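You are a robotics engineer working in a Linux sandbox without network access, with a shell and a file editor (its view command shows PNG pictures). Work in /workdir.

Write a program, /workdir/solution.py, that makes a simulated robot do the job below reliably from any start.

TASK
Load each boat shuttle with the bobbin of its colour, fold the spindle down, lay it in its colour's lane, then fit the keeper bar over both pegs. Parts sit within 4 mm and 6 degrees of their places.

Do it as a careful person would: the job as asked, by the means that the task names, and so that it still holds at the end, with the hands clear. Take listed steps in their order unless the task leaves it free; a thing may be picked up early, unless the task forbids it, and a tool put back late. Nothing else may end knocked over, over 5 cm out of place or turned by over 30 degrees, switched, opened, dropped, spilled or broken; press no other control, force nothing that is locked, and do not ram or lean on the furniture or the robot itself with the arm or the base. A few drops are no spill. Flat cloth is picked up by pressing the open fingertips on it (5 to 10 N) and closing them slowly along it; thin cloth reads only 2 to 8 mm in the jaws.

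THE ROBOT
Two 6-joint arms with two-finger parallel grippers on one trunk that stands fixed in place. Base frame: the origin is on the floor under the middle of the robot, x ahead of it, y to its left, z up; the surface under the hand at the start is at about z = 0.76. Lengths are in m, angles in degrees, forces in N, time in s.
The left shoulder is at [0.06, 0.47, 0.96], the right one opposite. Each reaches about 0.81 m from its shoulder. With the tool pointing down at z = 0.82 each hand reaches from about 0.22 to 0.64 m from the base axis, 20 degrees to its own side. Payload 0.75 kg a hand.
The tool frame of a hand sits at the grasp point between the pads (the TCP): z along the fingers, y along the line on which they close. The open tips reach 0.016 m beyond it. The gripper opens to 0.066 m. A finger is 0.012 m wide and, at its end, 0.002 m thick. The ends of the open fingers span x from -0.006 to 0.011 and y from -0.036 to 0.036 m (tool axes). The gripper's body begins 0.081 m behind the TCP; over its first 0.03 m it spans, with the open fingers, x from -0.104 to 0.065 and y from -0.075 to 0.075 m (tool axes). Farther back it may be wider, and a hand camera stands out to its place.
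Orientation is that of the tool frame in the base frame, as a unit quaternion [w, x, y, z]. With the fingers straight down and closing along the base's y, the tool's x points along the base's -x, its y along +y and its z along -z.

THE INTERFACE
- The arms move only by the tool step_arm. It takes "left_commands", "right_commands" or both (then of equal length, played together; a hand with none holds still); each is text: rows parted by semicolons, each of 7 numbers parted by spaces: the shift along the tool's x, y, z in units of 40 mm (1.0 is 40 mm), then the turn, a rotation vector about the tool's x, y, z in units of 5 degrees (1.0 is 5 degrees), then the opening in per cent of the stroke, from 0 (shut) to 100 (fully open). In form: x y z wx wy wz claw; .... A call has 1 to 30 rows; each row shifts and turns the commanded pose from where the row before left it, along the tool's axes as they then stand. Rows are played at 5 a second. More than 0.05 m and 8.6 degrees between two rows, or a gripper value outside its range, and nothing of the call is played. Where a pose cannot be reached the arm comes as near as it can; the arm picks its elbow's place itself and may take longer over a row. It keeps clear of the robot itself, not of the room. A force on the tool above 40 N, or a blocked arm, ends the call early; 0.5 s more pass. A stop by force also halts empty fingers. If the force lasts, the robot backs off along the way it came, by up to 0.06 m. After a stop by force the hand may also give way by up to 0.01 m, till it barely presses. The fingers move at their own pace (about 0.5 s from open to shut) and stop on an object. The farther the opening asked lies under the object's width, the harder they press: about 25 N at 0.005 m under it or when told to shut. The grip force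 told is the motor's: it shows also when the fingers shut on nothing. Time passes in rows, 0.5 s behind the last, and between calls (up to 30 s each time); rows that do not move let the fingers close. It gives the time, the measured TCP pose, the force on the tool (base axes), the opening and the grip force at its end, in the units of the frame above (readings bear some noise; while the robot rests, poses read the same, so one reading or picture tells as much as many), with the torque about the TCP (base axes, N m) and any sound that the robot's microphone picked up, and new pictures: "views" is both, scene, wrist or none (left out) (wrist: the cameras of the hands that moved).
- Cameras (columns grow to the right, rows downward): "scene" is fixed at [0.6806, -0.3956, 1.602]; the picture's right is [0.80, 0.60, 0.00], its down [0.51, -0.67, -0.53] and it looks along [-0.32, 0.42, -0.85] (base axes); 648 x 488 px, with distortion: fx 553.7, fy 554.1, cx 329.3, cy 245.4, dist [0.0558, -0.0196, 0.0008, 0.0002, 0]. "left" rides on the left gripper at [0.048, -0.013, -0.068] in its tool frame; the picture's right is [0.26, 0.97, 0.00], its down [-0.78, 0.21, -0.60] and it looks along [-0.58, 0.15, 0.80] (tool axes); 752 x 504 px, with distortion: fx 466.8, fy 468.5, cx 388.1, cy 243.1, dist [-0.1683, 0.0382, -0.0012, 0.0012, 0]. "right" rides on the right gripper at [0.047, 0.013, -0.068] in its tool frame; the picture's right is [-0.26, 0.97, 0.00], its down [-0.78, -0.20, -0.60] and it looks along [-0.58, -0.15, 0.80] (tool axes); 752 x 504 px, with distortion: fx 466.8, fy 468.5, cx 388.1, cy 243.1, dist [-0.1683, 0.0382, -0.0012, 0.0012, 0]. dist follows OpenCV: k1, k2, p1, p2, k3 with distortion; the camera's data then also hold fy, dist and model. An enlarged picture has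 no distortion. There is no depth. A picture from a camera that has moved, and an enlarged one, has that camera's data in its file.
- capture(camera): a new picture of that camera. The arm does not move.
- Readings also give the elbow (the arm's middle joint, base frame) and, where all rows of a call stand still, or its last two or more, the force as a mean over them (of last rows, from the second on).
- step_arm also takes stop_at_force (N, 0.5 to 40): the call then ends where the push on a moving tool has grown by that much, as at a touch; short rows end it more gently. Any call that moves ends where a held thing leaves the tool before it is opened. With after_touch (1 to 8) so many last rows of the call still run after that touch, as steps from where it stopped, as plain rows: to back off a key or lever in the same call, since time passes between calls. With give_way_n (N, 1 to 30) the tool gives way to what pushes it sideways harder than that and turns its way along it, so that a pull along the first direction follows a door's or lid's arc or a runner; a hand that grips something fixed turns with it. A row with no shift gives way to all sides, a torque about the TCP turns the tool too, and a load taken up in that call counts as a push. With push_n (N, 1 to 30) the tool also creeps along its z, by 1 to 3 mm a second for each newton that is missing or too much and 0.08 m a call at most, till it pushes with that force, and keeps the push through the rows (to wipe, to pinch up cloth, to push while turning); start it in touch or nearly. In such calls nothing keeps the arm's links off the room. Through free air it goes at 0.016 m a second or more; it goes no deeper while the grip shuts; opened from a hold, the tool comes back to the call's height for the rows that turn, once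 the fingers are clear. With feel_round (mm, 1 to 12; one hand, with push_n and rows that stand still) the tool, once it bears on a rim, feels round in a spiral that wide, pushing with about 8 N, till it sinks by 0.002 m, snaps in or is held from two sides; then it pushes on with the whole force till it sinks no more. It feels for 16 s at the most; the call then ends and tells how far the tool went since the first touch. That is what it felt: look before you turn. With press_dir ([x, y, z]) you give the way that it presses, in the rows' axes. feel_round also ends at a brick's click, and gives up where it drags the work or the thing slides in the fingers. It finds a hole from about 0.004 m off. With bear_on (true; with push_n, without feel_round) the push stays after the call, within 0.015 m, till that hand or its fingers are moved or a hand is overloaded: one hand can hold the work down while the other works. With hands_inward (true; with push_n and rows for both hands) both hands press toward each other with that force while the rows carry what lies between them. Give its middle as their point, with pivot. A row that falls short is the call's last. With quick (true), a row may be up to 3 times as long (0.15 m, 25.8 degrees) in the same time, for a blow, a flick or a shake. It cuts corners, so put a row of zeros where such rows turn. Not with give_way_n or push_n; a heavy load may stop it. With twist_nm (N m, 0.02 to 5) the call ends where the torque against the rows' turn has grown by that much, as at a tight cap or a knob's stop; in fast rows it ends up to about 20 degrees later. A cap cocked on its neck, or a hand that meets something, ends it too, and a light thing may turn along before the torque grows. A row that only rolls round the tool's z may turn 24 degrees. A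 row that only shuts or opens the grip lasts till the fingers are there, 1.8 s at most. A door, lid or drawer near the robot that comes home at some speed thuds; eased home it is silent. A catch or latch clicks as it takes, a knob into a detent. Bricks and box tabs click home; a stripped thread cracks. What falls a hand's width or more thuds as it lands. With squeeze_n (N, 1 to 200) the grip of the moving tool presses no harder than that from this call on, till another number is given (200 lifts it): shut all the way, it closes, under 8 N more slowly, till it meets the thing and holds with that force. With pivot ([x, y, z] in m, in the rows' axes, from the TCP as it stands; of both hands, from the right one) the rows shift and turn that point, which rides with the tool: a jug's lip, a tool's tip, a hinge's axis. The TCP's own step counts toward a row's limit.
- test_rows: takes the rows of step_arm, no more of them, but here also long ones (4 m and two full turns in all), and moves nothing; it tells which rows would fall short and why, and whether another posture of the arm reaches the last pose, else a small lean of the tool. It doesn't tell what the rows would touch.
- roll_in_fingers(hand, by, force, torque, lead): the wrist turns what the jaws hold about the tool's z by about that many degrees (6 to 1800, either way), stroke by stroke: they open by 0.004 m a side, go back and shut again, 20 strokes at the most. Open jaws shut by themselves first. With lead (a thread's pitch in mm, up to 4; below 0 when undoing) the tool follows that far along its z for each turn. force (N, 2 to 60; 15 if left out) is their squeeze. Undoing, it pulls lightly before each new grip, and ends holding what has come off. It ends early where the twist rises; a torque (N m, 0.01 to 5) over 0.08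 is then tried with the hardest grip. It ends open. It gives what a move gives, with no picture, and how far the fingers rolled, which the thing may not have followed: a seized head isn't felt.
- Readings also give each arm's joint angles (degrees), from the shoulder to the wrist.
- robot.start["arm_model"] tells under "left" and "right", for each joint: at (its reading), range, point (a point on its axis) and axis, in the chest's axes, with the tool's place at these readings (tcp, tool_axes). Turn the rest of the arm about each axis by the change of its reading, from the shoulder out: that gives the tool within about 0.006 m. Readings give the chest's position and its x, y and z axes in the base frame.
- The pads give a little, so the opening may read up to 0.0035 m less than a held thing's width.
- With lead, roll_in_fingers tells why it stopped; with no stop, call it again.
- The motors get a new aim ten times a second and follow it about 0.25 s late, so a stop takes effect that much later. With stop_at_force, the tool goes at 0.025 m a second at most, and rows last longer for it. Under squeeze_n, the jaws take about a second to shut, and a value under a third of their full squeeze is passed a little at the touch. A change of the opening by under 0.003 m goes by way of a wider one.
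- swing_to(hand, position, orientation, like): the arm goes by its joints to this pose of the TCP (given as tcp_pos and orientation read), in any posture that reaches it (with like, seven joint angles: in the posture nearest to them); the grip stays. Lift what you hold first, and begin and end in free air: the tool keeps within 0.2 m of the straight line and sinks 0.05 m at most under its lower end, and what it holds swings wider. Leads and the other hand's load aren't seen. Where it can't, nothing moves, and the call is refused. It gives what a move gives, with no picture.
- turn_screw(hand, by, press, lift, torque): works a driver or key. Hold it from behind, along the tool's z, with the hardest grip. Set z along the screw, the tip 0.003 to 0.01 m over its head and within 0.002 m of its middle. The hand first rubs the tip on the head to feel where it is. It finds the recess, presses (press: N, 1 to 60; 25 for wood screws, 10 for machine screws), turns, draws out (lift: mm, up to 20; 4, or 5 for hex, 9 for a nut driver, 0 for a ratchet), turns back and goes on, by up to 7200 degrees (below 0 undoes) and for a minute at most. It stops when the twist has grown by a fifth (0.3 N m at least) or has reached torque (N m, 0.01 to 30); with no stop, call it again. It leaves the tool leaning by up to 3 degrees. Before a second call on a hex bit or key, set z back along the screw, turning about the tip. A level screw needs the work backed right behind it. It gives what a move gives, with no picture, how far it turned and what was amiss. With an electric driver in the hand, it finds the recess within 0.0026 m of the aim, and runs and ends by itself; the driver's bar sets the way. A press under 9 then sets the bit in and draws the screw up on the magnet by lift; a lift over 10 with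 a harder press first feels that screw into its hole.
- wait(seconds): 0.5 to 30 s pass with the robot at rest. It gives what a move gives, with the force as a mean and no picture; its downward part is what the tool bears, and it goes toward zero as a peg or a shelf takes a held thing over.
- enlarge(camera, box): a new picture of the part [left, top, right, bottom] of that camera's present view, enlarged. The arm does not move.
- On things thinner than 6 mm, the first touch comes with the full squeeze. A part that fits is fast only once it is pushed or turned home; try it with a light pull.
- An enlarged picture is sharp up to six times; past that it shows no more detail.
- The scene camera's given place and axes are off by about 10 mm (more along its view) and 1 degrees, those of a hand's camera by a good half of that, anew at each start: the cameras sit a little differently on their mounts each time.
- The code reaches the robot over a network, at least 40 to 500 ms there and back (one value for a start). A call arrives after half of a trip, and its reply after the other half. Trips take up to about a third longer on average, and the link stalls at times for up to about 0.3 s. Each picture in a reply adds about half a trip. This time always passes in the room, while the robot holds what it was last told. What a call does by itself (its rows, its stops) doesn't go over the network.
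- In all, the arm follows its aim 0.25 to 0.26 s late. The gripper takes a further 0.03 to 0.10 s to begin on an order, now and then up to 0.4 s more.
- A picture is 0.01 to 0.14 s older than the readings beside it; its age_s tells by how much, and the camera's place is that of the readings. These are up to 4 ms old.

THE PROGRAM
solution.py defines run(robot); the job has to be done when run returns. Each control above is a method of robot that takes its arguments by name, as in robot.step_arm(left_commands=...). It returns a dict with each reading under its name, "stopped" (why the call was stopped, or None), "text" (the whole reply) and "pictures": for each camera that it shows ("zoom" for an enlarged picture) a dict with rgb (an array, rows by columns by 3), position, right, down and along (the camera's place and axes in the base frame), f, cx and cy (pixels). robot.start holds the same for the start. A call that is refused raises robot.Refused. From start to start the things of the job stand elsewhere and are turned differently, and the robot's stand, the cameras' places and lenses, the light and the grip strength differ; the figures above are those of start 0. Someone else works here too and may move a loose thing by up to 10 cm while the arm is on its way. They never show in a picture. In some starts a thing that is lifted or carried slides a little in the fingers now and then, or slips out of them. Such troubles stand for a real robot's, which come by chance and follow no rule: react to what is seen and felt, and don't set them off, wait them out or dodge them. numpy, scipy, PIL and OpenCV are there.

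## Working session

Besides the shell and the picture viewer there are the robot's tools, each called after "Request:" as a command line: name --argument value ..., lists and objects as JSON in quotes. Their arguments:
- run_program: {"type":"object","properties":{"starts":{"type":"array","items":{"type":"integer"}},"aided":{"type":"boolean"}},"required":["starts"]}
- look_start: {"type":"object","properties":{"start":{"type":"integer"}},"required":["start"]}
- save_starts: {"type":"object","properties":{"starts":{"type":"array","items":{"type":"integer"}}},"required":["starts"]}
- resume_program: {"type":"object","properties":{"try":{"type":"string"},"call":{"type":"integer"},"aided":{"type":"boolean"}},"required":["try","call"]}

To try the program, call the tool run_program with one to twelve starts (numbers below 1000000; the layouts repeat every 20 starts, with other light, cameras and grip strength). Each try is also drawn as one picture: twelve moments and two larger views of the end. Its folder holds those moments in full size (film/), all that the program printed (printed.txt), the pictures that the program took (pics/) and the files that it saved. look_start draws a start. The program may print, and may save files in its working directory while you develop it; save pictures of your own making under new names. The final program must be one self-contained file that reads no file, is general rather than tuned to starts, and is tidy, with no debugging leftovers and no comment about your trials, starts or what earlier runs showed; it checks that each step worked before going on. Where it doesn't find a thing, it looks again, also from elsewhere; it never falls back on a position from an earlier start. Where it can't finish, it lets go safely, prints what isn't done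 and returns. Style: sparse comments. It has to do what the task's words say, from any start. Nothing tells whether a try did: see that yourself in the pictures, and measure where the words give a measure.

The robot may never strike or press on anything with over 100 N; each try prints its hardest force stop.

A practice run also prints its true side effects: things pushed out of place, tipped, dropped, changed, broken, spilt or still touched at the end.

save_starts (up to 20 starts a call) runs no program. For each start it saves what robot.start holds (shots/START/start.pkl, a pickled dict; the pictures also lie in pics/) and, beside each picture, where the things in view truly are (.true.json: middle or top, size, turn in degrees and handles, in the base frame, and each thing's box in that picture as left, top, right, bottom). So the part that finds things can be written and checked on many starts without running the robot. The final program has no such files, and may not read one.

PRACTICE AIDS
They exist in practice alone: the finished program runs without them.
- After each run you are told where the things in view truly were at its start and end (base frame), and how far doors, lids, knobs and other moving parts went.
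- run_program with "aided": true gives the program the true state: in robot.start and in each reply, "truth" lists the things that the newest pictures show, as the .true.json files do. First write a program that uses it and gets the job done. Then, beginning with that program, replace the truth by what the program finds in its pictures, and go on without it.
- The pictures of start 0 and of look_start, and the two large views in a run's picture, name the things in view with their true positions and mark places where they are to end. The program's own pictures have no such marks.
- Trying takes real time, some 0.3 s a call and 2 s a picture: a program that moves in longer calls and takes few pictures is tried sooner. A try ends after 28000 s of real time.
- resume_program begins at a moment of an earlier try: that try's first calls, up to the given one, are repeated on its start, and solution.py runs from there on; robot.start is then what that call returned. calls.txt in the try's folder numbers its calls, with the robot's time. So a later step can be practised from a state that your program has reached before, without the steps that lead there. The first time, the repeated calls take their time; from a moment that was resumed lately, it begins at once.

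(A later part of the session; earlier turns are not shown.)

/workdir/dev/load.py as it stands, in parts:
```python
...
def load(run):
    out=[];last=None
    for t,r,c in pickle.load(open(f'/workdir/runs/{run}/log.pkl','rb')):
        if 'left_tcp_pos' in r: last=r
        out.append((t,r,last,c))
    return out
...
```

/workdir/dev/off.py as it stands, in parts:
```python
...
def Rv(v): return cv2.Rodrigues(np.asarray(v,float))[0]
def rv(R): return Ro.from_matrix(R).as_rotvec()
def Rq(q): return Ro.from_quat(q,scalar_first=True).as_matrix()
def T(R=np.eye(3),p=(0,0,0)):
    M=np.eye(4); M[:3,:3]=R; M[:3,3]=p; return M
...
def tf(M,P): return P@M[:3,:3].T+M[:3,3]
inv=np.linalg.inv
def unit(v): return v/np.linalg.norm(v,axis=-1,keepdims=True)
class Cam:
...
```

```bash
cd /workdir
cat > dev/arm1.py <<'EOF'
import sys; sys.path.insert(0,'dev')
from off import *; from load import *
from scipy.optimize import least_squares
data=pickle.load(open('dev/fit2.pkl','rb'))
J6=[0,1,3,4,5,6]
class Kin:
    def __init__(s,m):
        s.at=np.radians(m['at'])[J6]; s.ax=unit(np.array(m['axis'])[J6]); s.pt=np.array(m['point'])[J6]+[0,0,.96]
        u,_,v=np.linalg.svd(np.array(m['tool_axes']).T); s.T0=T(u@v,np.array(m['tcp'])+[0,0,.96])
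    def fk(s,q):
        M=np.eye(4); ax=[];pt=[]
        for a,p,d in zip(s.ax,s.pt,q-s.at):
            ax.append(M[:3,:3]@a); pt.append(tf(M,p)); R=Rv(a*d); M=M@T(R,p-R@p)
        M=M@s.T0; ax=np.array(ax); pt=np.array(pt)
        return M,np.vstack([np.cross(ax,M[:3,3]-pt).T,ax.T]),ax,pt
def err(A,B): return np.r_[(A[:3,3]-B[:3,3])*1e3,np.degrees(rv(A[:3,:3]@B[:3,:3].T))]
if __name__=='__main__':
  for run,(th,L) in data.items():
    K=Kin(load(run)[0][1]['arm_model']['left']); print(run); A=[]
    for t,p,last,C in L:
        q=np.radians(last['left_joint angles'])[J6]; M,J,_,_=K.fk(q); Rd=T(Rq(last['left_orientation']),last['left_tcp_pos'])
        cam=Cam(p).read; mount=inv(Rd)@cam; A.append((err(Rd,M),np.r_[mount[:3,3]*1e3,np.degrees(rv(mount[:3,:3]))]))
        if run=='003_start0': print(t,np.degrees(q).round(0),err(C@inv(mount),Rd).round(2))
    A=np.array(A); print('fk-read',A[:,0].mean(0),A[:,0].std(0),'mount',A[:,1].mean(0),A[:,1].std(0))
EOF
python3 dev/arm1.py
```

```text
003_start0
cap [64. 16. 92. -9. 71. 90.] [ 5.2   2.9   4.58  2.46 -0.41  1.81]
cap [46. 18. 88.  0. 87.  2.] [1.95 2.08 5.47 2.18 0.19 1.42]
cap [ 34.   9. 101.  -9.  76. -59.] [-0.88  2.45  5.4   1.5   0.86  1.81]
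cap [58. 14. 99. -4. 66. 62.] [ 3.83  2.73  3.94  2.39 -0.1   1.54]
cap [ 50.   7. 113.  -0.  53.   3.] [0.7  2.99 3.18 1.74 0.56 1.33]
cap [ 26. -10. 120.  -1.  72. -37.] [-0.85  1.37  4.83  1.37  1.2   1.51]
cap [ 36.  -1. 118.   3.  66.  29.] [1.67 1.53 4.7  2.05 0.76 1.25]
cap [55. 31. 73.  3. 77. 80.] [4.2  3.1  3.6  2.72 0.2  1.4 ]
cap [48.  7. 99.  5. 78. 49.] [3.58 2.6  4.12 2.47 0.31 1.27]
cap [54. 20. 93.  1. 69. 23.] [1.91 2.81 3.82 2.1  0.11 1.36]
cap [ 46.  13. 100.   5.  71.  54.] [3.31 2.12 4.02 2.49 0.5  1.23]
cap [ 35.  -8. 120.   0.  71.   2.] [0.81 1.49 4.77 1.83 0.77 1.41]
cap [55. 26. 72.  7. 86. 61.] [3.71 2.76 3.78 2.72 0.02 1.27]
cap [60. 22. 94. -8. 62. 68.] [ 3.9   2.63  3.63  2.28 -0.24  1.67]
cap [35. 12. 97. 11. 82. 44.] [3.17 1.63 4.62 2.51 0.91 0.98]
cap [ 37.  12.  95.  -6.  77. -60.] [-1.19  3.18  4.9   1.49  0.88  1.76]
cap [ 16. -13. 131.   6.  57. -50.] [-2.26  0.82  4.03  0.78  1.79  1.15]
cap [ 55.   8. 109. -10.  62.  85.] [ 4.66  2.63  4.44  2.46 -0.07  1.71]
cap [ 30.   2. 118.  -1.  65. -14.] [0.15 1.19 5.17 1.66 0.94 1.38]
cap [42. 14. 88. 11. 85. 60.] [3.79 2.58 4.19 2.68 0.72 1.07]
cap [ 36.  10. 105.  -6.  76. -30.] [0.31 1.59 5.78 1.74 0.63 1.59]
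cap [ 30.   8. 108. -12.  72. -57.] [-0.94  1.66  5.75  1.5   0.83  1.79]
back [53. 26. 89. -0. 65. 53.] [3.15 2.55 3.8  2.38 0.13 1.37]
back [53. 28. 88. -0. 65. 54.] [3.   2.46 3.84 2.37 0.12 1.36]
back [53. 27. 88. -0. 65. 53.] [3.16 2.38 3.94 2.38 0.15 1.34]
back [53. 26. 89. -0. 65. 54.] [2.92 2.2  3.9  2.35 0.13 1.36]
back [53. 26. 88. -0. 65. 53.] [3.1  2.35 3.89 2.36 0.14 1.37]
back [53. 27. 89. -0. 65. 53.] [3.01 2.27 3.81 2.37 0.13 1.33]
back [53. 27. 89. -0. 65. 54.] [2.95 2.32 3.88 2.37 0.11 1.35]
back [53. 27. 89. -0. 65. 53.] [2.98 2.27 3.67 2.35 0.12 1.36]
back [53. 26. 89. -0. 65. 54.] [2.92 2.35 3.77 2.37 0.11 1.36]
back [53. 27. 88. -0. 65. 53.] [3.01 2.54 3.53 2.38 0.14 1.35]
fk-read [-0.113  0.005  0.002 -0.015  0.037  0.021] [0.246 0.219 0.275 0.056 0.057 0.049] mount [ 47.436 -12.044 -68.917 -31.148 -23.996  72.513] [0.453 0.191 0.153 0.05  0.054 0.038]
003_start5
fk-read [ 0.029  0.023  0.034 -0.009 -0.004 -0.016] [0.245 0.272 0.188 0.063 0.053 0.052] mount [ 47.445 -13.335 -69.266 -31.164 -23.941  72.351] [0.402 0.322 0.157 0.046 0.054 0.041]
003_start9
fk-read [ 0.05   0.097 -0.031  0.015 -0.002  0.004] [0.232 0.219 0.259 0.065 0.059 0.067] mount [ 47.699 -13.174 -68.96  -31.13  -23.976  72.427] [0.392 0.214 0.179 0.051 0.056 0.046]
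```

```bash
cd /workdir; cat > dev/arm2.py <<'EOF'
import sys; sys.path.insert(0,'dev')
from arm1 import *
def refine_q(K,last,h='left'):
    q0=np.radians(last[h+'_joint angles'])[J6]; M,J,_,_=K.fk(q0); Rd=T(Rq(last[h+'_orientation']),last[h+'_tcp_pos'])
    e=np.r_[Rd[:3,3]-M[:3,3],rv(Rd[:3,:3]@M[:3,:3].T)]; W=np.r_[[1/.07e-3]*3,[1/np.radians(.05)]*3]
    A=np.vstack([J*W[:,None],np.eye(6)/np.radians(.04)]); return q0+np.linalg.lstsq(A,np.r_[e*W,np.zeros(6)],rcond=None)[0]
def grav(K,q):
    M,J,ax,pt=K.fk(q); tcp=M[:3,3]
    ms=[(1,(pt[1]+pt[2])/2,.8),(2,(pt[2]+pt[4])/2,.8),(4,pt[4],.3),(5,(pt[4]+tcp)/2,.8)]
    return np.array([sum(m*ax[j]@np.cross(c-pt[j],[0,0,-9.8]) for k,c,m in ms if k>=j) for j in range(6)])
if __name__=='__main__':
  for run,(th,L) in data.items():
    K=Kin(load(run)[0][1]['arm_model']['left']); print(run)
    Q=[refine_q(K,l[2]) for l in L]; G=[grav(K,q) for q in Q]; ms=[inv(K.fk(q)[0])@Cam(l[1]).read for q,l in zip(Q,L)]
    A=np.array([np.r_[m[:3,3]*1e3,np.degrees(rv(m[:3,:3]))] for m in ms]); print(' mount',A.mean(0),A.std(0))
    mount=T(Rv(np.radians(A.mean(0)[3:])),A.mean(0)[:3]*1e-3)
    for name,free in [('off',range(12)),('off+c',range(18)),('off+base',[*range(12),*range(18,24)]),('off+c+base',range(24)),('all',range(30))]:
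        free=list(free)
        def res(y,full=False):
            x=np.zeros(30); x[free]=y; out=[]
            for q,g,l in zip(Q,G,L):
                M=D(np.r_[x[18:21]*1e-3,0,0,0])@T(p=[.06,.47,.96])@D(np.r_[0,0,0,np.radians(x[21:24])])@T(p=[-.06,-.47,-.96])@K.fk(q+np.radians(x[:6]+x[12:18]*g+x[24:30]*(q-Q[-1])))[0]
                out.append(err(l[3]@inv(mount@D(np.r_[x[6:9]*1e-3,np.radians(x[9:12])])),M))
            out=np.array(out)
            return out if full else np.r_[(out/[.3,.3,.3,.07,.07,.07]).ravel(),y/5]
        s=least_squares(res,np.zeros(len(free)),loss='soft_l1'); r=res(s.x,True)
        print(' ',name,'rms',1.48*np.median(np.abs(r),0).round(3),'max',np.abs(r).max(0).round(2)); 
        if name in('off','off+c','off+c+base'): print('      ',s.x.round(2))
EOF
python3 dev/arm2.py
```

```text
003_start0
 mount [ 47.422 -12.031 -68.934 -31.129 -23.989  72.504] [0.456 0.174 0.14  0.023 0.029 0.031]
  off rms [0.33  0.428 0.688 0.036 0.037 0.05 ] max [0.71 1.67 1.45 0.15 0.13 0.13]
       [-0.23  0.85 -1.37 -0.87  2.7   1.74 -2.45  1.85 -2.54 -0.52 -0.15  0.19]
  off+c rms [0.255 0.469 0.297 0.059 0.067 0.041] max [0.83 1.4  0.69 0.16 0.14 0.12]
       [-0.27  1.31 -1.56 -0.83  2.6   1.7  -2.4   1.95 -3.07 -0.56 -0.12  0.22 -0.   -0.05  0.05 -0.19  0.17  0.14]
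  off+base rms [0.099 0.142 0.096 0.024 0.028 0.034] max [0.31 0.4  0.23 0.06 0.08 0.08]
  off+c+base rms [0.101 0.145 0.104 0.024 0.03  0.036] max [0.32 0.39 0.21 0.05 0.07 0.08]
       [ 0.1   0.05 -0.28 -0.79  2.3   2.02 -2.62  1.02 -3.39 -0.55 -0.13  0.05 -0.    0.    0.02  0.19  0.12  0.04  6.35 -0.8   0.36  0.13  0.03 -0.1 ]
  all rms [0.101 0.147 0.102 0.022 0.028 0.031] max [0.31 0.41 0.2  0.05 0.07 0.1 ]
003_start5
 mount [ 47.446 -13.312 -69.271 -31.155 -23.947  72.359] [0.389 0.312 0.146 0.029 0.03  0.031]
  off rms [0.41  0.312 0.894 0.043 0.037 0.056] max [ 3.05 10.74 13.79  3.08  3.75  1.03]
       [ 0.03 -0.43  0.64  1.09 -1.45 -2.17 13.04 -0.39  1.67  0.04  1.32 -1.77]
  off+c rms [0.348 0.4   0.192 0.075 0.078 0.061] max [ 3.   10.76 14.05  3.11  3.74  1.01]
       [ 0.07 -0.94  0.61  1.02 -1.27 -2.14 13.   -0.72  2.49  0.1   1.28 -1.86 -0.    0.07 -0.01  0.39 -0.09 -0.02]
  off+base rms [0.182 0.203 0.078 0.031 0.03  0.056] max [ 3.12 10.35 14.11  3.02  3.77  0.98]
  off+c+base rms [0.184 0.206 0.083 0.027 0.033 0.055] max [ 3.12 10.35 14.11  3.02  3.77  0.98]
       [-0.24  0.19 -0.3   1.08 -1.11 -2.51 13.68 -0.34  3.36  0.09  1.26 -1.63 -0.    0.   -0.    0.02  0.05 -0.   -5.83  0.4   0.55 -0.05 -0.07  0.24]
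  all rms [0.188 0.172 0.068 0.025 0.031 0.043] max [ 3.11 10.35 14.1   3.02  3.77  0.98]
003_start9
 mount [ 47.702 -13.177 -68.955 -31.139 -23.973  72.431] [0.388 0.186 0.171 0.029 0.028 0.031]
  off rms [0.389 0.707 1.523 0.064 0.064 0.043] max [1.82 3.   3.5  0.37 0.22 0.15]
       [ 0.43  1.63 -2.56 -3.45  4.63 -4.14  6.23 -3.27 -8.57  0.01  0.04 -0.26]
  off+c rms [0.337 0.573 0.363 0.112 0.132 0.05 ] max [1.45 2.45 1.72 0.41 0.26 0.15]
       [ 0.37  2.63 -2.54 -3.36  4.53 -4.22  6.33 -3.26 -9.38 -0.05  0.12 -0.21  0.   -0.12 -0.   -0.47  0.44  0.06]
  off+base rms [0.136 0.178 0.151 0.03  0.04  0.038] max [0.27 0.29 0.35 0.08 0.13 0.08]
  off+c+base rms [0.129 0.173 0.149 0.034 0.031 0.038] max [0.28 0.3  0.32 0.09 0.1  0.08]
       [ 0.62 -0.34 -0.37 -3.43  4.2  -3.6   5.89 -5.02 -9.95 -0.17  0.12 -0.57 -0.    0.   -0.03  0.12  0.25  0.02 11.82 -2.07 -0.68  0.36  0.44 -0.62]
  all rms [0.132 0.148 0.16  0.034 0.028 0.04 ] max [0.24 0.3  0.3  0.09 0.09 0.07]
```

```bash
cd /workdir
cat > dev/arm3.py <<'EOF'
import sys; sys.path.insert(0,'dev')
from arm2 import *
def ik(K,M,q):
    for i in range(8):
        F,J,_,_=K.fk(q); q=q+np.linalg.solve(J,np.r_[M[:3,3]-F[:3,3],rv(M[:3,:3]@F[:3,:3].T)])
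    return q
if __name__=='__main__':
  for run in ['002_start0','003_start0','003_start5','003_start9']:
    L=load(run); K=Kin(L[0][1]['arm_model']['left']); prev=None; rows=[]
    for t,r,last,c in L:
        if t!='go': continue
        q=refine_q(K,r); qc=ik(K,T(c['left'][1],c['left'][0]),q)
        if prev is not None and np.abs(qc-prev[1]).max()>1e-5: rows.append((np.degrees(qc-prev[1]),np.degrees(q-prev[0]),np.degrees(qc-q),grav(K,q)))
        prev=q,qc
    R=np.array(rows)
    if run=='002_start0':
        for r in R[:15]: print(r[0].round(2),r[1].round(2),r[2].round(2))
    else:
        for s in(1,-1):
            print(run,s,' '.join('%5.2f+-%.2f'%(R[s*R[:,0,j]>2,2,j].mean(),R[s*R[:,0,j]>2,2,j].std()) for j in range(6)))
EOF
python3 dev/arm3.py
```

```text
[ -9.32 -15.32  21.35  -0.08  -7.24  -8.98] [ -8.97 -14.6   21.09   0.09  -7.21  -8.41] [-0.36 -0.73  0.25 -0.15 -0.02 -0.59]
[-0.11 -0.13  0.16 -0.   -0.03 -0.11] [ 0.01 -0.18  0.08 -0.03 -0.01 -0.2 ] [-0.48 -0.63  0.27 -0.12 -0.04 -0.5 ]
[-0.11 -0.13  0.16 -0.   -0.03 -0.11] [-0.13 -0.11  0.22 -0.   -0.04 -0.17] [-0.46 -0.64  0.22 -0.12 -0.03 -0.44]
[-0.11 -0.13  0.16 -0.   -0.03 -0.11] [-0.21 -0.15  0.23 -0.01 -0.14 -0.2 ] [-0.36 -0.62  0.15 -0.12  0.08 -0.35]
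[-0.11 -0.13  0.16 -0.   -0.03 -0.11] [-0.07 -0.2   0.09  0.04  0.01 -0.09] [-0.4  -0.54  0.22 -0.16  0.04 -0.37]
[-0.11 -0.13  0.16 -0.   -0.03 -0.11] [-0.14  0.   -0.   -0.02 -0.   -0.11] [-0.38 -0.67  0.38 -0.14  0.01 -0.37]
[-0.11 -0.13  0.16 -0.   -0.03 -0.11] [-0.18 -0.28  0.32  0.01 -0.01 -0.19] [-0.31 -0.51  0.22 -0.15 -0.01 -0.29]
[-0.23 -0.25  0.31 -0.   -0.06 -0.23] [-0.2  -0.24  0.3  -0.03  0.02 -0.2 ] [-0.34 -0.53  0.24 -0.12 -0.09 -0.32]
[-0.23 -0.25  0.31 -0.   -0.06 -0.23] [-0.13 -0.3   0.33 -0.03  0.   -0.17] [-0.44 -0.48  0.21 -0.1  -0.16 -0.38]
[ 0.23  0.25 -0.31  0.    0.06  0.23] [-0.02 -0.02  0.03 -0.01 -0.02 -0.01] [-0.19 -0.2  -0.13 -0.08 -0.07 -0.14]
[ 0.23  0.25 -0.31  0.    0.06  0.23] [-0.01 -0.    0.    0.03 -0.09 -0.01] [ 0.05  0.05 -0.45 -0.11  0.08  0.1 ]
[ 0.23  0.25 -0.32  0.    0.06  0.23] [ 0.03  0.02 -0.03 -0.    0.02 -0.03] [ 0.24  0.27 -0.73 -0.11  0.12  0.35]
[ 0.23  0.25 -0.32  0.    0.07  0.23] [ 0.09 -0.02 -0.36 -0.03 -0.03  0.1 ] [ 0.38  0.55 -0.69 -0.08  0.22  0.48]
[ 0.22  0.25 -0.32  0.    0.07  0.22] [ 0.28  0.15 -0.29  0.02  0.04  0.29] [ 0.32  0.64 -0.72 -0.1   0.24  0.41]
[ 0.22  0.25 -0.32  0.    0.07  0.22] [ 0.25  0.23 -0.34 -0.01  0.14  0.22] [ 0.29  0.67 -0.71 -0.1   0.18  0.41]
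003_start0 1  0.18+-0.12  0.44+-0.25  0.13+-0.52 -0.05+-0.37  0.16+-0.29  0.13+-0.21
003_start0 -1 -0.19+-0.19 -0.60+-0.39 -0.38+-0.30 -0.13+-0.27  0.03+-0.28 -0.37+-0.24
003_start5 1  0.34+-0.18  0.34+-0.32  0.28+-0.36  0.01+-0.32  0.27+-0.24  0.26+-0.24
003_start5 -1 -0.12+-0.18 -0.39+-0.36 -0.40+-0.32 -0.10+-0.33  0.08+-0.28 -0.31+-0.41
003_start9 1  0.24+-0.13  0.45+-0.16  0.17+-0.34 -0.08+-0.31  0.17+-0.28  0.28+-0.22
003_start9 -1 -0.14+-0.15 -0.57+-0.28 -0.47+-0.33 -0.24+-0.35  0.09+-0.29 -0.24+-0.22
```

```bash
cd /workdir; cat > dev/p1_base.py <<'EOF'
"""Loads three boat shuttles, lays them in their lanes and fits the keeper bar."""
import itertools

import cv2
import numpy as np
from scipy.ndimage import gaussian_filter1d
from scipy.spatial.transform import Rotation

MM = 1e-3
DEG = np.pi / 180
TABLE = 0.76
X, Y, Z = np.eye(3)


# ---------------------------------------------------------------- geometry

def turn(vector):
    return cv2.Rodrigues(np.asarray(vector, float))[0]


def turn_vector(rotation):
    return Rotation.from_matrix(rotation).as_rotvec()


def frame(position=(0, 0, 0), rotation=np.eye(3)):
    pose = np.eye(4)
    pose[:3, :3], pose[:3, 3] = rotation, position
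    return pose


def spin(vector):
    return frame(rotation=turn(vector))


def twist(six):
    return frame(six[:3], turn(six[3:]))


def inverse(pose):
    return frame(-pose[:3, :3].T @ pose[:3, 3], pose[:3, :3].T)


def carry(pose, points):
    return np.asarray(points) @ pose[:3, :3].T + pose[:3, 3]


def gap(goal, pose):
    """Shift and turn, in the base axes, that lead from pose to goal."""
    return np.r_[goal[:3, 3] - pose[:3, 3], turn_vector(goal[:3, :3] @ pose[:3, :3].T)]


def raised(pose, height):
    return frame(Z * height) @ pose


def unit(vectors):
    return vectors / (np.linalg.norm(vectors, axis=-1, keepdims=True) + 1e-12)


def heading(vector):
    return np.arctan2(vector[1], vector[0])


def pointing(azimuth, tilt=0.0):
    """Tool axes for fingers that point down and lean by tilt towards the azimuth."""
    return turn(Z * azimuth) @ turn(-Y * tilt) @ np.diag([-1.0, 1.0, -1.0])
EOF
cat > dev/x3.py <<'EOF'
import pickle
J6=[0,1,3,4,5,6]
class A:
    def __init__(s,robot,h):
        s.r=robot;s.h=h;m=robot.start['arm_model'][h]
        s.at=np.radians(m['at'])[J6]; s.ax=unit(np.array(m['axis'])[J6]); s.pt=np.array(m['point'])[J6]+[0,0,.96]
        u,_,v=np.linalg.svd(np.array(m['tool_axes']).T); s.T0=frame(np.array(m['tcp'])+[0,0,.96],u@v)
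        s.aim=s.at.copy(); s.q=s.at.copy(); s.log=[]
    def fk(s,q):
        M=np.eye(4); ax=[];pt=[]
        for a,p,d in zip(s.ax,s.pt,q-s.at):
            ax.append(M[:3,:3]@a); pt.append(carry(M,p)); R=turn(a*d); M=M@frame(p-R@p,R)
        M=M@s.T0; ax=np.array(ax); pt=np.array(pt)
        return M,np.vstack([np.cross(ax,M[:3,3]-pt).T,ax.T])
    def ik(s,M,q):
        for i in range(25):
            F,J=s.fk(q); d=np.linalg.solve(J,gap(M,F)); q=q+d/max(1,np.abs(d).max()/.3)
        return q
    def play(s,qs,tag=''):
        P=s.fk(s.aim)[0]; rows=[]
        for q in qs:
            F=s.fk(q)[0]; d=inverse(P)@F; P=F
            rows.append(' '.join('%.5f'%x for x in [*(d[:3,3]/.04),*(turn_vector(d[:3,:3])/DEG/5),100]))
        r=s.r.step_arm(**{s.h+'_commands':';'.join(rows)},views='none'); h=s.h
        q0=np.radians(r[h+'_joint angles'])[J6]; M,J=s.fk(q0); Rd=frame(r[h+'_tcp_pos'],Rotation.from_quat(r[h+'_orientation'],scalar_first=True).as_matrix())
        W=np.r_[[1/.07e-3]*3,[1/np.radians(.05)]*3]
        q=q0+np.linalg.lstsq(np.vstack([J*W[:,None],np.eye(6)/np.radians(.04)]),np.r_[gap(Rd,M)*W,np.zeros(6)],rcond=None)[0]
        s.log.append((tag,s.aim,s.q,np.array(qs),q,r[h+'_contact_force'])); s.aim=qs[-1]; s.q=q
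    def move(s,q,tag='move',rate=3):
        n=int(np.abs(q-s.aim).max()/DEG/rate)+1; s.play([s.aim+(q-s.aim)*(i+1)/n for i in range(n)],tag)
def run(robot):
    a=A(robot,'left'); rng=np.random.default_rng(0); res=[]
    d=np.array([.35,.6,.48,.35,.3,.4])*DEG; b=np.array([0,0,-.22,0,.08,0])*DEG
    for pos,R in [([.41,.1,.87],pointing(0,5*DEG)),([.45,.33,.93],pointing(-.3,40*DEG))]:
        q0=a.ik(frame(pos,R),a.q); a.move(q0)
        for meth in ['int','play','osc','osc2','pulse']:
            for k in range(6):
                goal=frame(pos+rng.normal(0,.004,3),turn(rng.normal(0,.01,3))@R); qg=a.ik(goal,q0); E=[]; c=qg+b
                a.move(qg+b,'first')
                for it in range(6):
                    e=qg-a.q
                    if meth=='int': a.play([a.aim+e],meth)
                    if meth=='play':
                        big=np.abs(e)>np.array([.04,.04,.04,.1,.08,.12])*DEG
                        a.play([qg+b+big*np.sign(e)*d*.85],meth)
                    if meth.startswith('osc'):
                        if it: c=c+e*.6
                        amp=[2.4,2.1,1.8,1.6,1.4,1.2,1.,.8,.6,.4] if meth=='osc' else np.linspace(2,.5,20)
                        a.play([c+d*x*(-1)**i for i,x in enumerate(amp)]+[c],meth)
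                    if meth=='pulse':
                        big=np.abs(e)>np.array([.04,.04,.04,.1,.08,.12])*DEG
                        a.play([a.q+b+big*(np.sign(e)*d*1.2+e),qg+b],meth)
                    g=gap(goal,a.fk(a.q)[0]); E.append(np.r_[g[:3]/MM,g[3:]/DEG])
                res.append((meth,np.array(E)))
    pickle.dump((a.log,res),open('ctl.pkl','wb'))
EOF
cat dev/p1_base.py dev/x3.py > solution.py
```

```text
(no output)
```

Request:
run_program --starts '[0]'

```text
start 0: the program ran to its end; ended at 805 s after 422 calls; force stops 0; side effects: none; picture: runs/004_start0/film.png
truly, at the start (base frame, m): shuttle rack middle [0.405, 0.104, 0.789], turned -89.0 degrees; purple boat shuttle middle [0.414, 0.349, 0.773], turned -175.0 degrees; purple weft bobbin middle [0.468, -0.06, 0.814], turned -90.0 degrees; yellow boat shuttle middle [0.419, 0.411, 0.773], turned 179.0 degrees; yellow weft bobbin middle [0.348, -0.06, 0.814], turned -90.0 degrees; teal boat shuttle middle [0.423, 0.25, 0.773], turned 179.0 degrees; teal weft bobbin middle [0.408, -0.06, 0.814], turned -90.0 degrees; keeper bar middle [0.41, -0.236, 0.767], turned -87.0 degrees; teal shuttle spindle middle [0.475, 0.25, 0.805], turned to 90.0 degrees (shut 0.0, open 90.0); peg board middle [0.408, -0.06, 0.778], turned -90.0 degrees; purple shuttle spindle middle [0.466, 0.353, 0.805], turned to 90.0 degrees (shut 0.0, open 90.0); yarn scale tare button middle [0.594, 0.205, 0.781], slid to -0.0 (shut 0.0, open 0.002); yellow shuttle spindle middle [0.471, 0.41, 0.805], turned to 90.0 degrees (shut 0.0, open 90.0); yarn scale middle [0.68, 0.26, 0.771], turned -90.0 degrees
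truly, at the end (base frame, m): shuttle rack middle [0.405, 0.104, 0.789], turned -89.0 degrees; purple boat shuttle middle [0.414, 0.349, 0.773], turned -175.0 degrees; purple weft bobbin middle [0.468, -0.06, 0.814], turned -90.0 degrees; yellow boat shuttle middle [0.419, 0.411, 0.773], turned 179.0 degrees; yellow weft bobbin middle [0.348, -0.06, 0.814], turned -90.0 degrees; teal boat shuttle middle [0.423, 0.25, 0.773], turned 179.0 degrees; teal weft bobbin middle [0.408, -0.06, 0.814], turned -90.0 degrees; keeper bar middle [0.41, -0.236, 0.767], turned -87.0 degrees; purple shuttle spindle middle [0.466, 0.353, 0.805], turned to 90.0 degrees (shut 0.0, open 90.0); yellow shuttle spindle middle [0.471, 0.41, 0.805], turned to 90.0 degrees (shut 0.0, open 90.0); teal shuttle spindle middle [0.475, 0.25, 0.805], turned to 90.0 degrees (shut 0.0, open 90.0); yarn scale tare button middle [0.594, 0.205, 0.781], slid to -0.0 (shut 0.0, open 0.002); yarn scale middle [0.68, 0.26, 0.771], turned -90.0 degrees; peg board middle [0.408, -0.06, 0.778], turned -90.0 degrees; marker pen middle [0.85, 0.23, 0.771], turned -80.0 degrees
truly, parts that move: teal shuttle spindle turns from 0 (shut) to 90 (open) degrees: 90 at the start, 90 to 90 on the way, 90 at the end; purple shuttle spindle turns from 0 (shut) to 90 (open) degrees: 90 at the start, 90 to 90 on the way, 90 at the end; yarn scale tare button slides from 0 (shut) to 2 (open) mm: -0 at the start, -0 to -0 on the way, -0 at the end; yellow shuttle spindle turns from 0 (shut) to 90 (open) degrees: 90 at the start, 90 to 90 on the way, 90 at the end
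```

```bash
cd /workdir; cat > dev/ctl.py <<'EOF'
import pickle,numpy as np,glob,sys
np.set_printoptions(precision=2,suppress=True,linewidth=200)
for f in sorted(glob.glob(f'runs/{sys.argv[1]}*/ctl.pkl')):
  log,res=pickle.load(open(f,'rb'))
  for m in dict.fromkeys(r[0] for r in res):
    E=np.array([r[1] for r in res if r[0]==m]); print(m,'xy',np.median(np.linalg.norm(E[...,:2],axis=2),0),'z',np.median(np.abs(E[...,2]),0),'rot',np.median(np.linalg.norm(E[...,3:],axis=2),0),'best xy',np.sort(np.linalg.norm(E[...,:2],axis=2).min(1))[-3:])
EOF
python3 dev/ctl.py 004
```

```text
int xy [1.52 0.83 1.93 1.79 1.39 1.07] z [1.08 0.72 0.82 0.93 0.7  0.86] rot [0.45 0.28 0.37 0.47 0.31 0.33] best xy [0.69 0.73 0.76]
play xy [1.35 1.35 1.02 1.12 0.77 0.99] z [0.69 0.84 0.84 1.08 0.85 0.67] rot [0.52 0.63 0.64 0.62 0.64 0.63] best xy [0.86 1.05 1.22]
osc xy [1.41 1.66 1.2  1.09 1.12 1.35] z [1.45 1.39 0.87 2.02 1.17 1.12] rot [0.66 0.31 0.33 0.25 0.32 0.34] best xy [0.83 0.86 0.87]
osc2 xy [2.24 0.96 1.51 0.82 1.1  0.98] z [1.82 1.42 1.35 0.65 0.68 0.56] rot [0.69 0.34 0.34 0.26 0.29 0.16] best xy [0.56 0.62 0.74]
pulse xy [1.7  1.57 1.37 1.21 1.32 1.15] z [1.01 0.68 0.62 0.63 0.98 0.77] rot [0.74 0.7  0.61 0.79 0.65 0.59] best xy [1.17 1.19 1.25]
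```

```bash
cd /workdir; cat > dev/plot.py <<'EOF'
import cv2,numpy as np
def panel(series,xl,yl,w=500,h=380,title='',line=False):
    im=np.full((h,w,3),255,np.uint8); fx=lambda x:((x-xl[0])/(xl[1]-xl[0])*w); fy=lambda y:(h-(y-yl[0])/(yl[1]-yl[0])*h)
    def ticks(a,b):
        s=10**np.floor(np.log10((b-a)/4)); s*=1 if (b-a)/s<12 else 2 if (b-a)/s<24 else 5
        return np.arange(np.ceil(a/s),np.floor(b/s)+1)*s
    for x in ticks(*xl): cv2.line(im,(int(fx(x)),0),(int(fx(x)),h),(120,120,120) if abs(x)<1e-9 else (225,225,225)); cv2.putText(im,'%g'%round(x,4),(int(fx(x)),h-3),0,.35,(0,0,0))
    for y in ticks(*yl): cv2.line(im,(0,int(fy(y))),(w,int(fy(y))),(120,120,120) if abs(y)<1e-9 else (225,225,225)); cv2.putText(im,'%g'%round(y,4),(2,int(fy(y))),0,.35,(0,0,0))
    cols=[(0,0,230),(0,160,0),(230,0,0),(0,160,230),(200,0,200),(0,0,0),(160,160,0)]
    for k,(x,y) in enumerate(series):
        p=np.stack([fx(np.array(x)),fy(np.array(y))],1).clip(-1e4,1e4).astype(int)
        for a in p: cv2.circle(im,tuple(a),2,cols[k%7],-1)
        if line: cv2.polylines(im,[p],False,cols[k%7])
    cv2.putText(im,title,(40,15),0,.5,(0,0,0)); cv2.rectangle(im,(0,0),(w-1,h-1),(0,0,0)); return im
def grid(ims,cols,out): cv2.imwrite(out,np.vstack([np.hstack(ims[i:i+cols]) for i in range(0,len(ims),cols)]))
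EOF
python3 - <<'EOF'
import sys,pickle,numpy as np; sys.path.insert(0,'dev')
from plot import *
log,res=pickle.load(open('runs/004_start0/ctl.pkl','rb'))
ims=[]
for j in range(6):
    S=[]
    for m in ['int','play','pulse']:
        L=[l for l in log if l[0]==m]
        S.append(([np.degrees(l[3][0][j]-l[2][j]) for l in L],[np.degrees(l[4][j]-l[2][j]) for l in L]))
    ims.append(panel(S,(-1.4,1.4),(-.7,.7),title='j%d x=cmd-q0 y=moved'%j))
grid(ims,3,'v/a.png')
EOF
```

```text
(no output)
```

View /workdir/v/a.png

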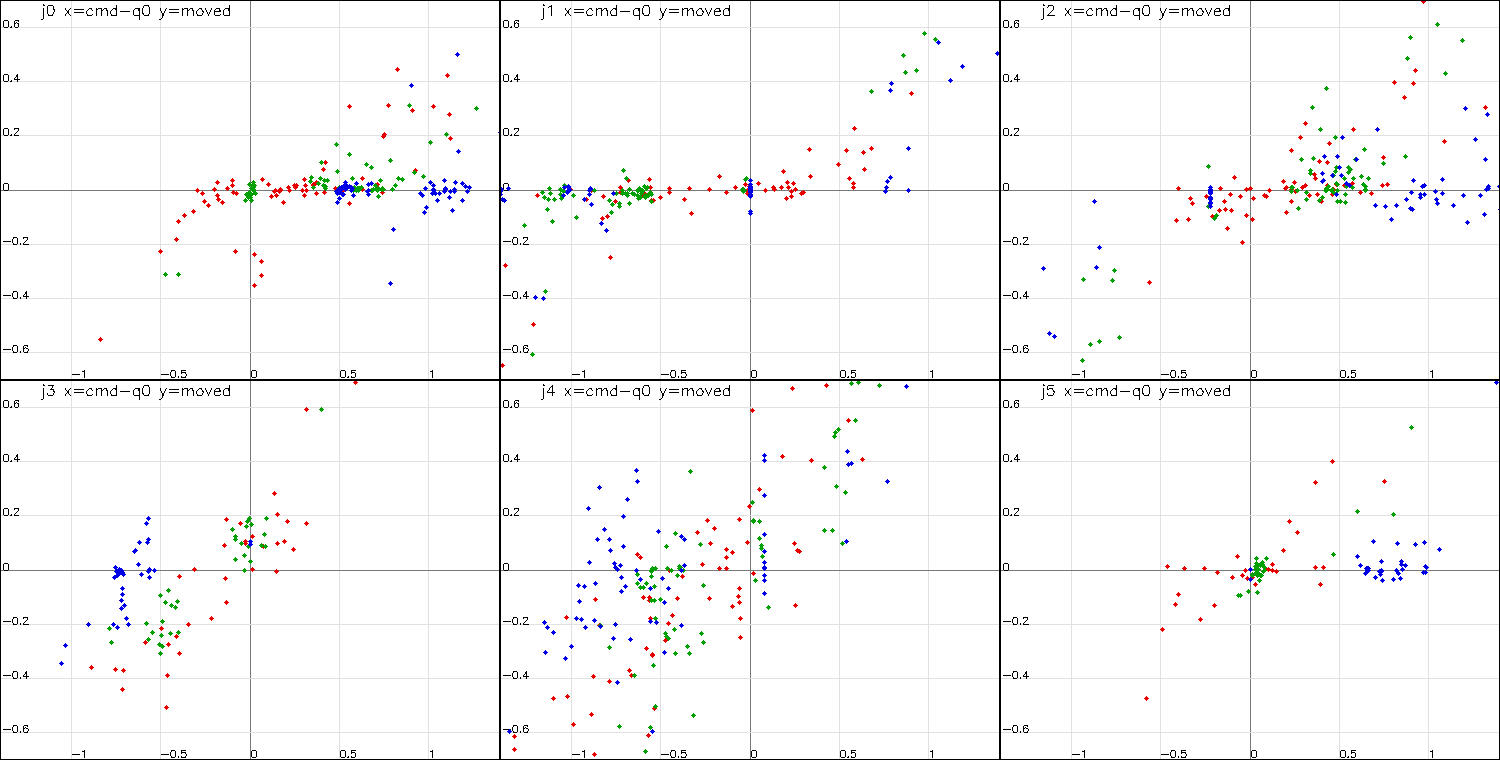

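```bash
cd /workdir; python3 - <<'EOF'
import sys,pickle,numpy as np; sys.path.insert(0,'dev')
from plot import *
log,res=pickle.load(open('runs/004_start0/ctl.pkl','rb'))
ims=[]
for j in range(6):
    n=np.arange(len(log)); e=np.array([np.degrees(l[3][-1][j]-l[4][j]) for l in log]); mv=np.array([np.degrees(l[4][j]-l[2][j]) for l in log])
    ims.append(panel([(n[mv>.1],e[mv>.1]),(n[abs(mv)<=.1],e[abs(mv)<=.1]),(n[mv<-.1],e[mv<-.1])],(0,425),(-1.3,1.3),w=750,h=300,title='j%d cmd-q; red moved+, blue moved-'%j))
grid(ims,2,'v/a.png')
EOF
```

```text
(no output)
```

View /workdir/v/a.png

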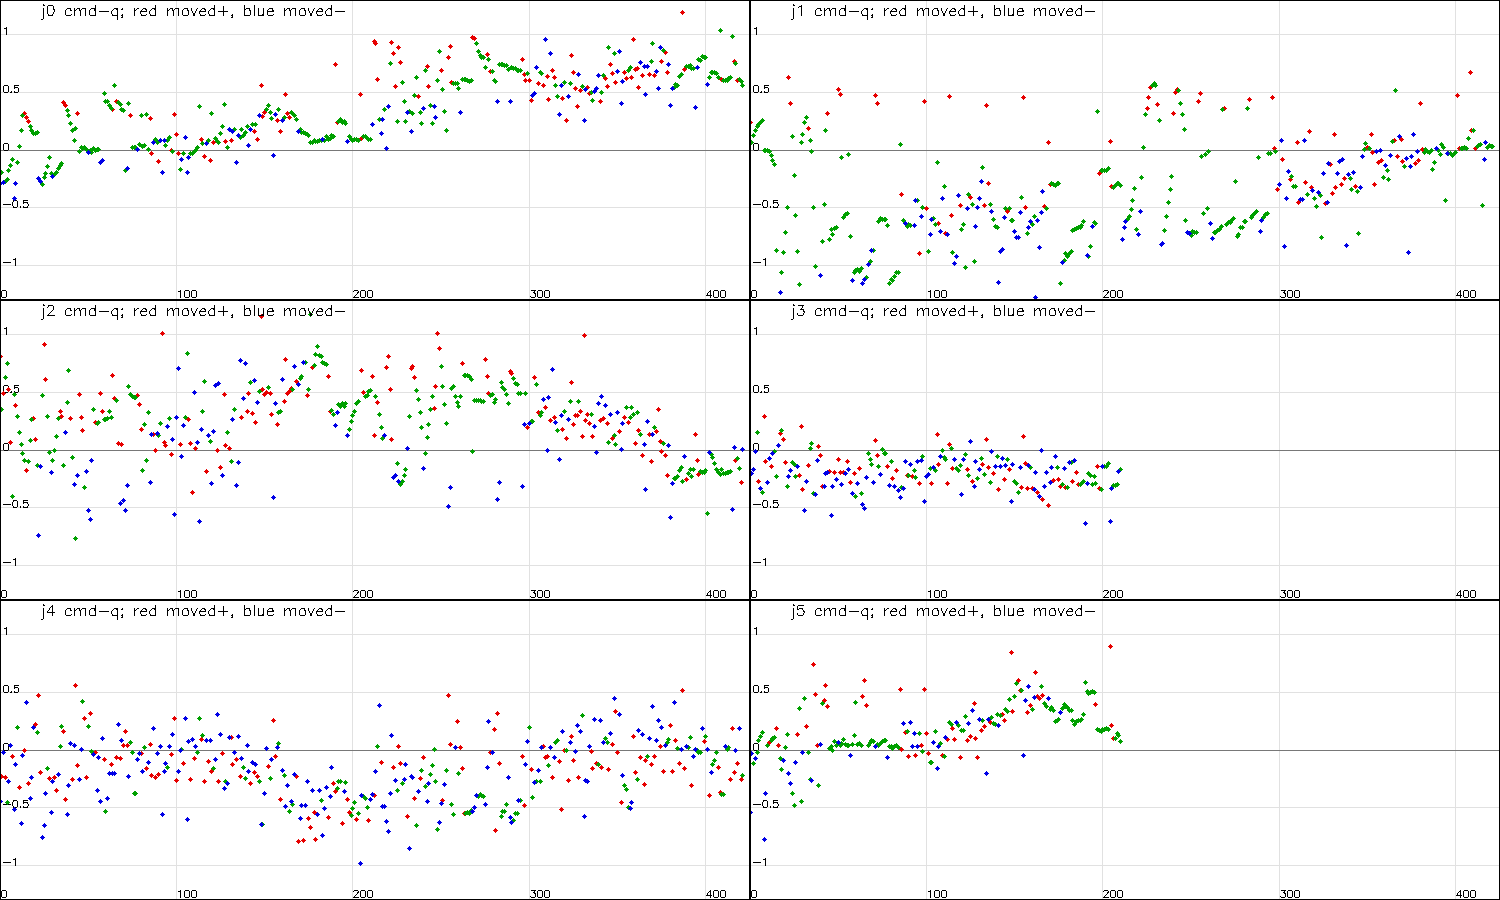

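```bash
cd /workdir; python3 - <<'EOF'
s=open('dev/x3.py').read(); s=s[:s.index('def run(')]
s+='''
def run(robot):
    a=A(robot,'left')
    q0=a.ik(frame([.41,.1,.87],pointing(0,5*DEG)),a.q); a.move(q0)
    for i in range(8): a.play([q0],'zero')
    for i in range(16): a.play([q0+(i%2==0)*2e-5],'tiny')
    for i in range(16): a.play([q0+(i%2==0)*2e-5]*4,'tinyhold')
    for i in range(12): a.play([q0+np.eye(6)[5]*(i%2==0)*.002],'j5')
    for i in range(12): a.play([q0+np.eye(6)[0]*(i%2==0)*.002],'j0')
    for i in range(24): a.play([q0+np.eye(6)[4]*min(i+1,23-i)*.1*DEG],'j4ramp')
    for i in range(12):
        a.play([q0+np.eye(6)[0]*DEG*k for k in(1,2,2,1,0)],'j0back'); a.play([q0],'zero2')
    pickle.dump((a.log,[]),open('ctl.pkl','wb'))
'''
open('dev/x4.py','w').write(s)
EOF
cat dev/p1_base.py dev/x4.py > solution.py
```

```text
(no output)
```

Request:
run_program --starts '[0]' --aided true

```text
start 0: the program ran to its end; ended at 110 s after 113 calls; force stops 0; side effects: none; picture: runs/005_start0/film.png
truly, at the start (base frame, m): shuttle rack middle [0.405, 0.104, 0.789], turned -89.0 degrees; purple boat shuttle middle [0.414, 0.349, 0.773], turned -175.0 degrees; purple weft bobbin middle [0.468, -0.06, 0.814], turned -90.0 degrees; yellow boat shuttle middle [0.419, 0.411, 0.773], turned 179.0 degrees; yellow weft bobbin middle [0.348, -0.06, 0.814], turned -90.0 degrees; teal boat shuttle middle [0.423, 0.25, 0.773], turned 179.0 degrees; teal weft bobbin middle [0.408, -0.06, 0.814], turned -90.0 degrees; keeper bar middle [0.41, -0.236, 0.767], turned -87.0 degrees; teal shuttle spindle middle [0.475, 0.25, 0.805], turned to 90.0 degrees (shut 0.0, open 90.0); peg board middle [0.408, -0.06, 0.778], turned -90.0 degrees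; purple shuttle spindle middle [0.466, 0.353, 0.805], turned to 90.0 degrees (shut 0.0, open 90.0); yarn scale tare button middle [0.594, 0.205, 0.781], slid to -0.0 (shut 0.0, open 0.002); yellow shuttle spindle middle [0.471, 0.41, 0.805], turned to 90.0 degrees (shut 0.0, open 90.0); yarn scale middle [0.68, 0.26, 0.771], turned -90.0 degrees
truly, at the end (base frame, m): shuttle rack middle [0.405, 0.104, 0.789], turned -89.0 degrees; purple boat shuttle middle [0.414, 0.349, 0.773], turned -175.0 degrees; purple weft bobbin middle [0.468, -0.06, 0.814], turned -90.0 degrees; yellow boat shuttle middle [0.419, 0.411, 0.773], turned 179.0 degrees; yellow weft bobbin middle [0.348, -0.06, 0.814], turned -90.0 degrees; teal boat shuttle middle [0.423, 0.25, 0.773], turned 179.0 degrees; teal weft bobbin middle [0.408, -0.06, 0.814], turned -90.0 degrees; keeper bar middle [0.41, -0.236, 0.767], turned -87.0 degrees; teal shuttle spindle middle [0.475, 0.25, 0.805], turned to 90.0 degrees (shut 0.0, open 90.0); peg board middle [0.408, -0.06, 0.778], turned -90.0 degrees; yarn scale tare button middle [0.594, 0.205, 0.781], slid to -0.0 (shut 0.0, open 0.002); purple shuttle spindle middle [0.466, 0.353, 0.805], turned to 90.0 degrees (shut 0.0, open 90.0); yellow shuttle spindle middle [0.471, 0.41, 0.805], turned to 90.0 degrees (shut 0.0, open 90.0); yarn scale middle [0.68, 0.26, 0.771], turned -90.0 degrees; dye recipe card middle [0.83, 0.02, 0.762], turned 0.0 degrees
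truly, parts that move: teal shuttle spindle turns from 0 (shut) to 90 (open) degrees: 90 at the start, 90 to 90 on the way, 90 at the end; purple shuttle spindle turns from 0 (shut) to 90 (open) degrees: 90 at the start, 90 to 90 on the way, 90 at the end; yarn scale tare button slides from 0 (shut) to 2 (open) mm: -0 at the start, -0 to -0 on the way, -0 at the end; yellow shuttle spindle turns from 0 (shut) to 90 (open) degrees: 90 at the start, 90 to 90 on the way, 90 at the end
```

```bash
cd /workdir; python3 - <<'EOF'
import sys,pickle,numpy as np; sys.path.insert(0,'dev')
from plot import *
log,res=pickle.load(open('runs/005_start0/ctl.pkl','rb'))
q0=log[0][3][-1]; n=np.arange(len(log)); ims=[]
for j in range(6):
    ims.append(panel([(n,[np.degrees(l[4][j]-q0[j]) for l in log]),(n,[np.degrees(l[3][-1][j]-q0[j]) for l in log])],(0,len(log)),(-1.,1.3),w=750,h=260,title='j%d'%j,line=True))
grid(ims,2,'v/a.png')
EOF
```

```text
(no output)
```

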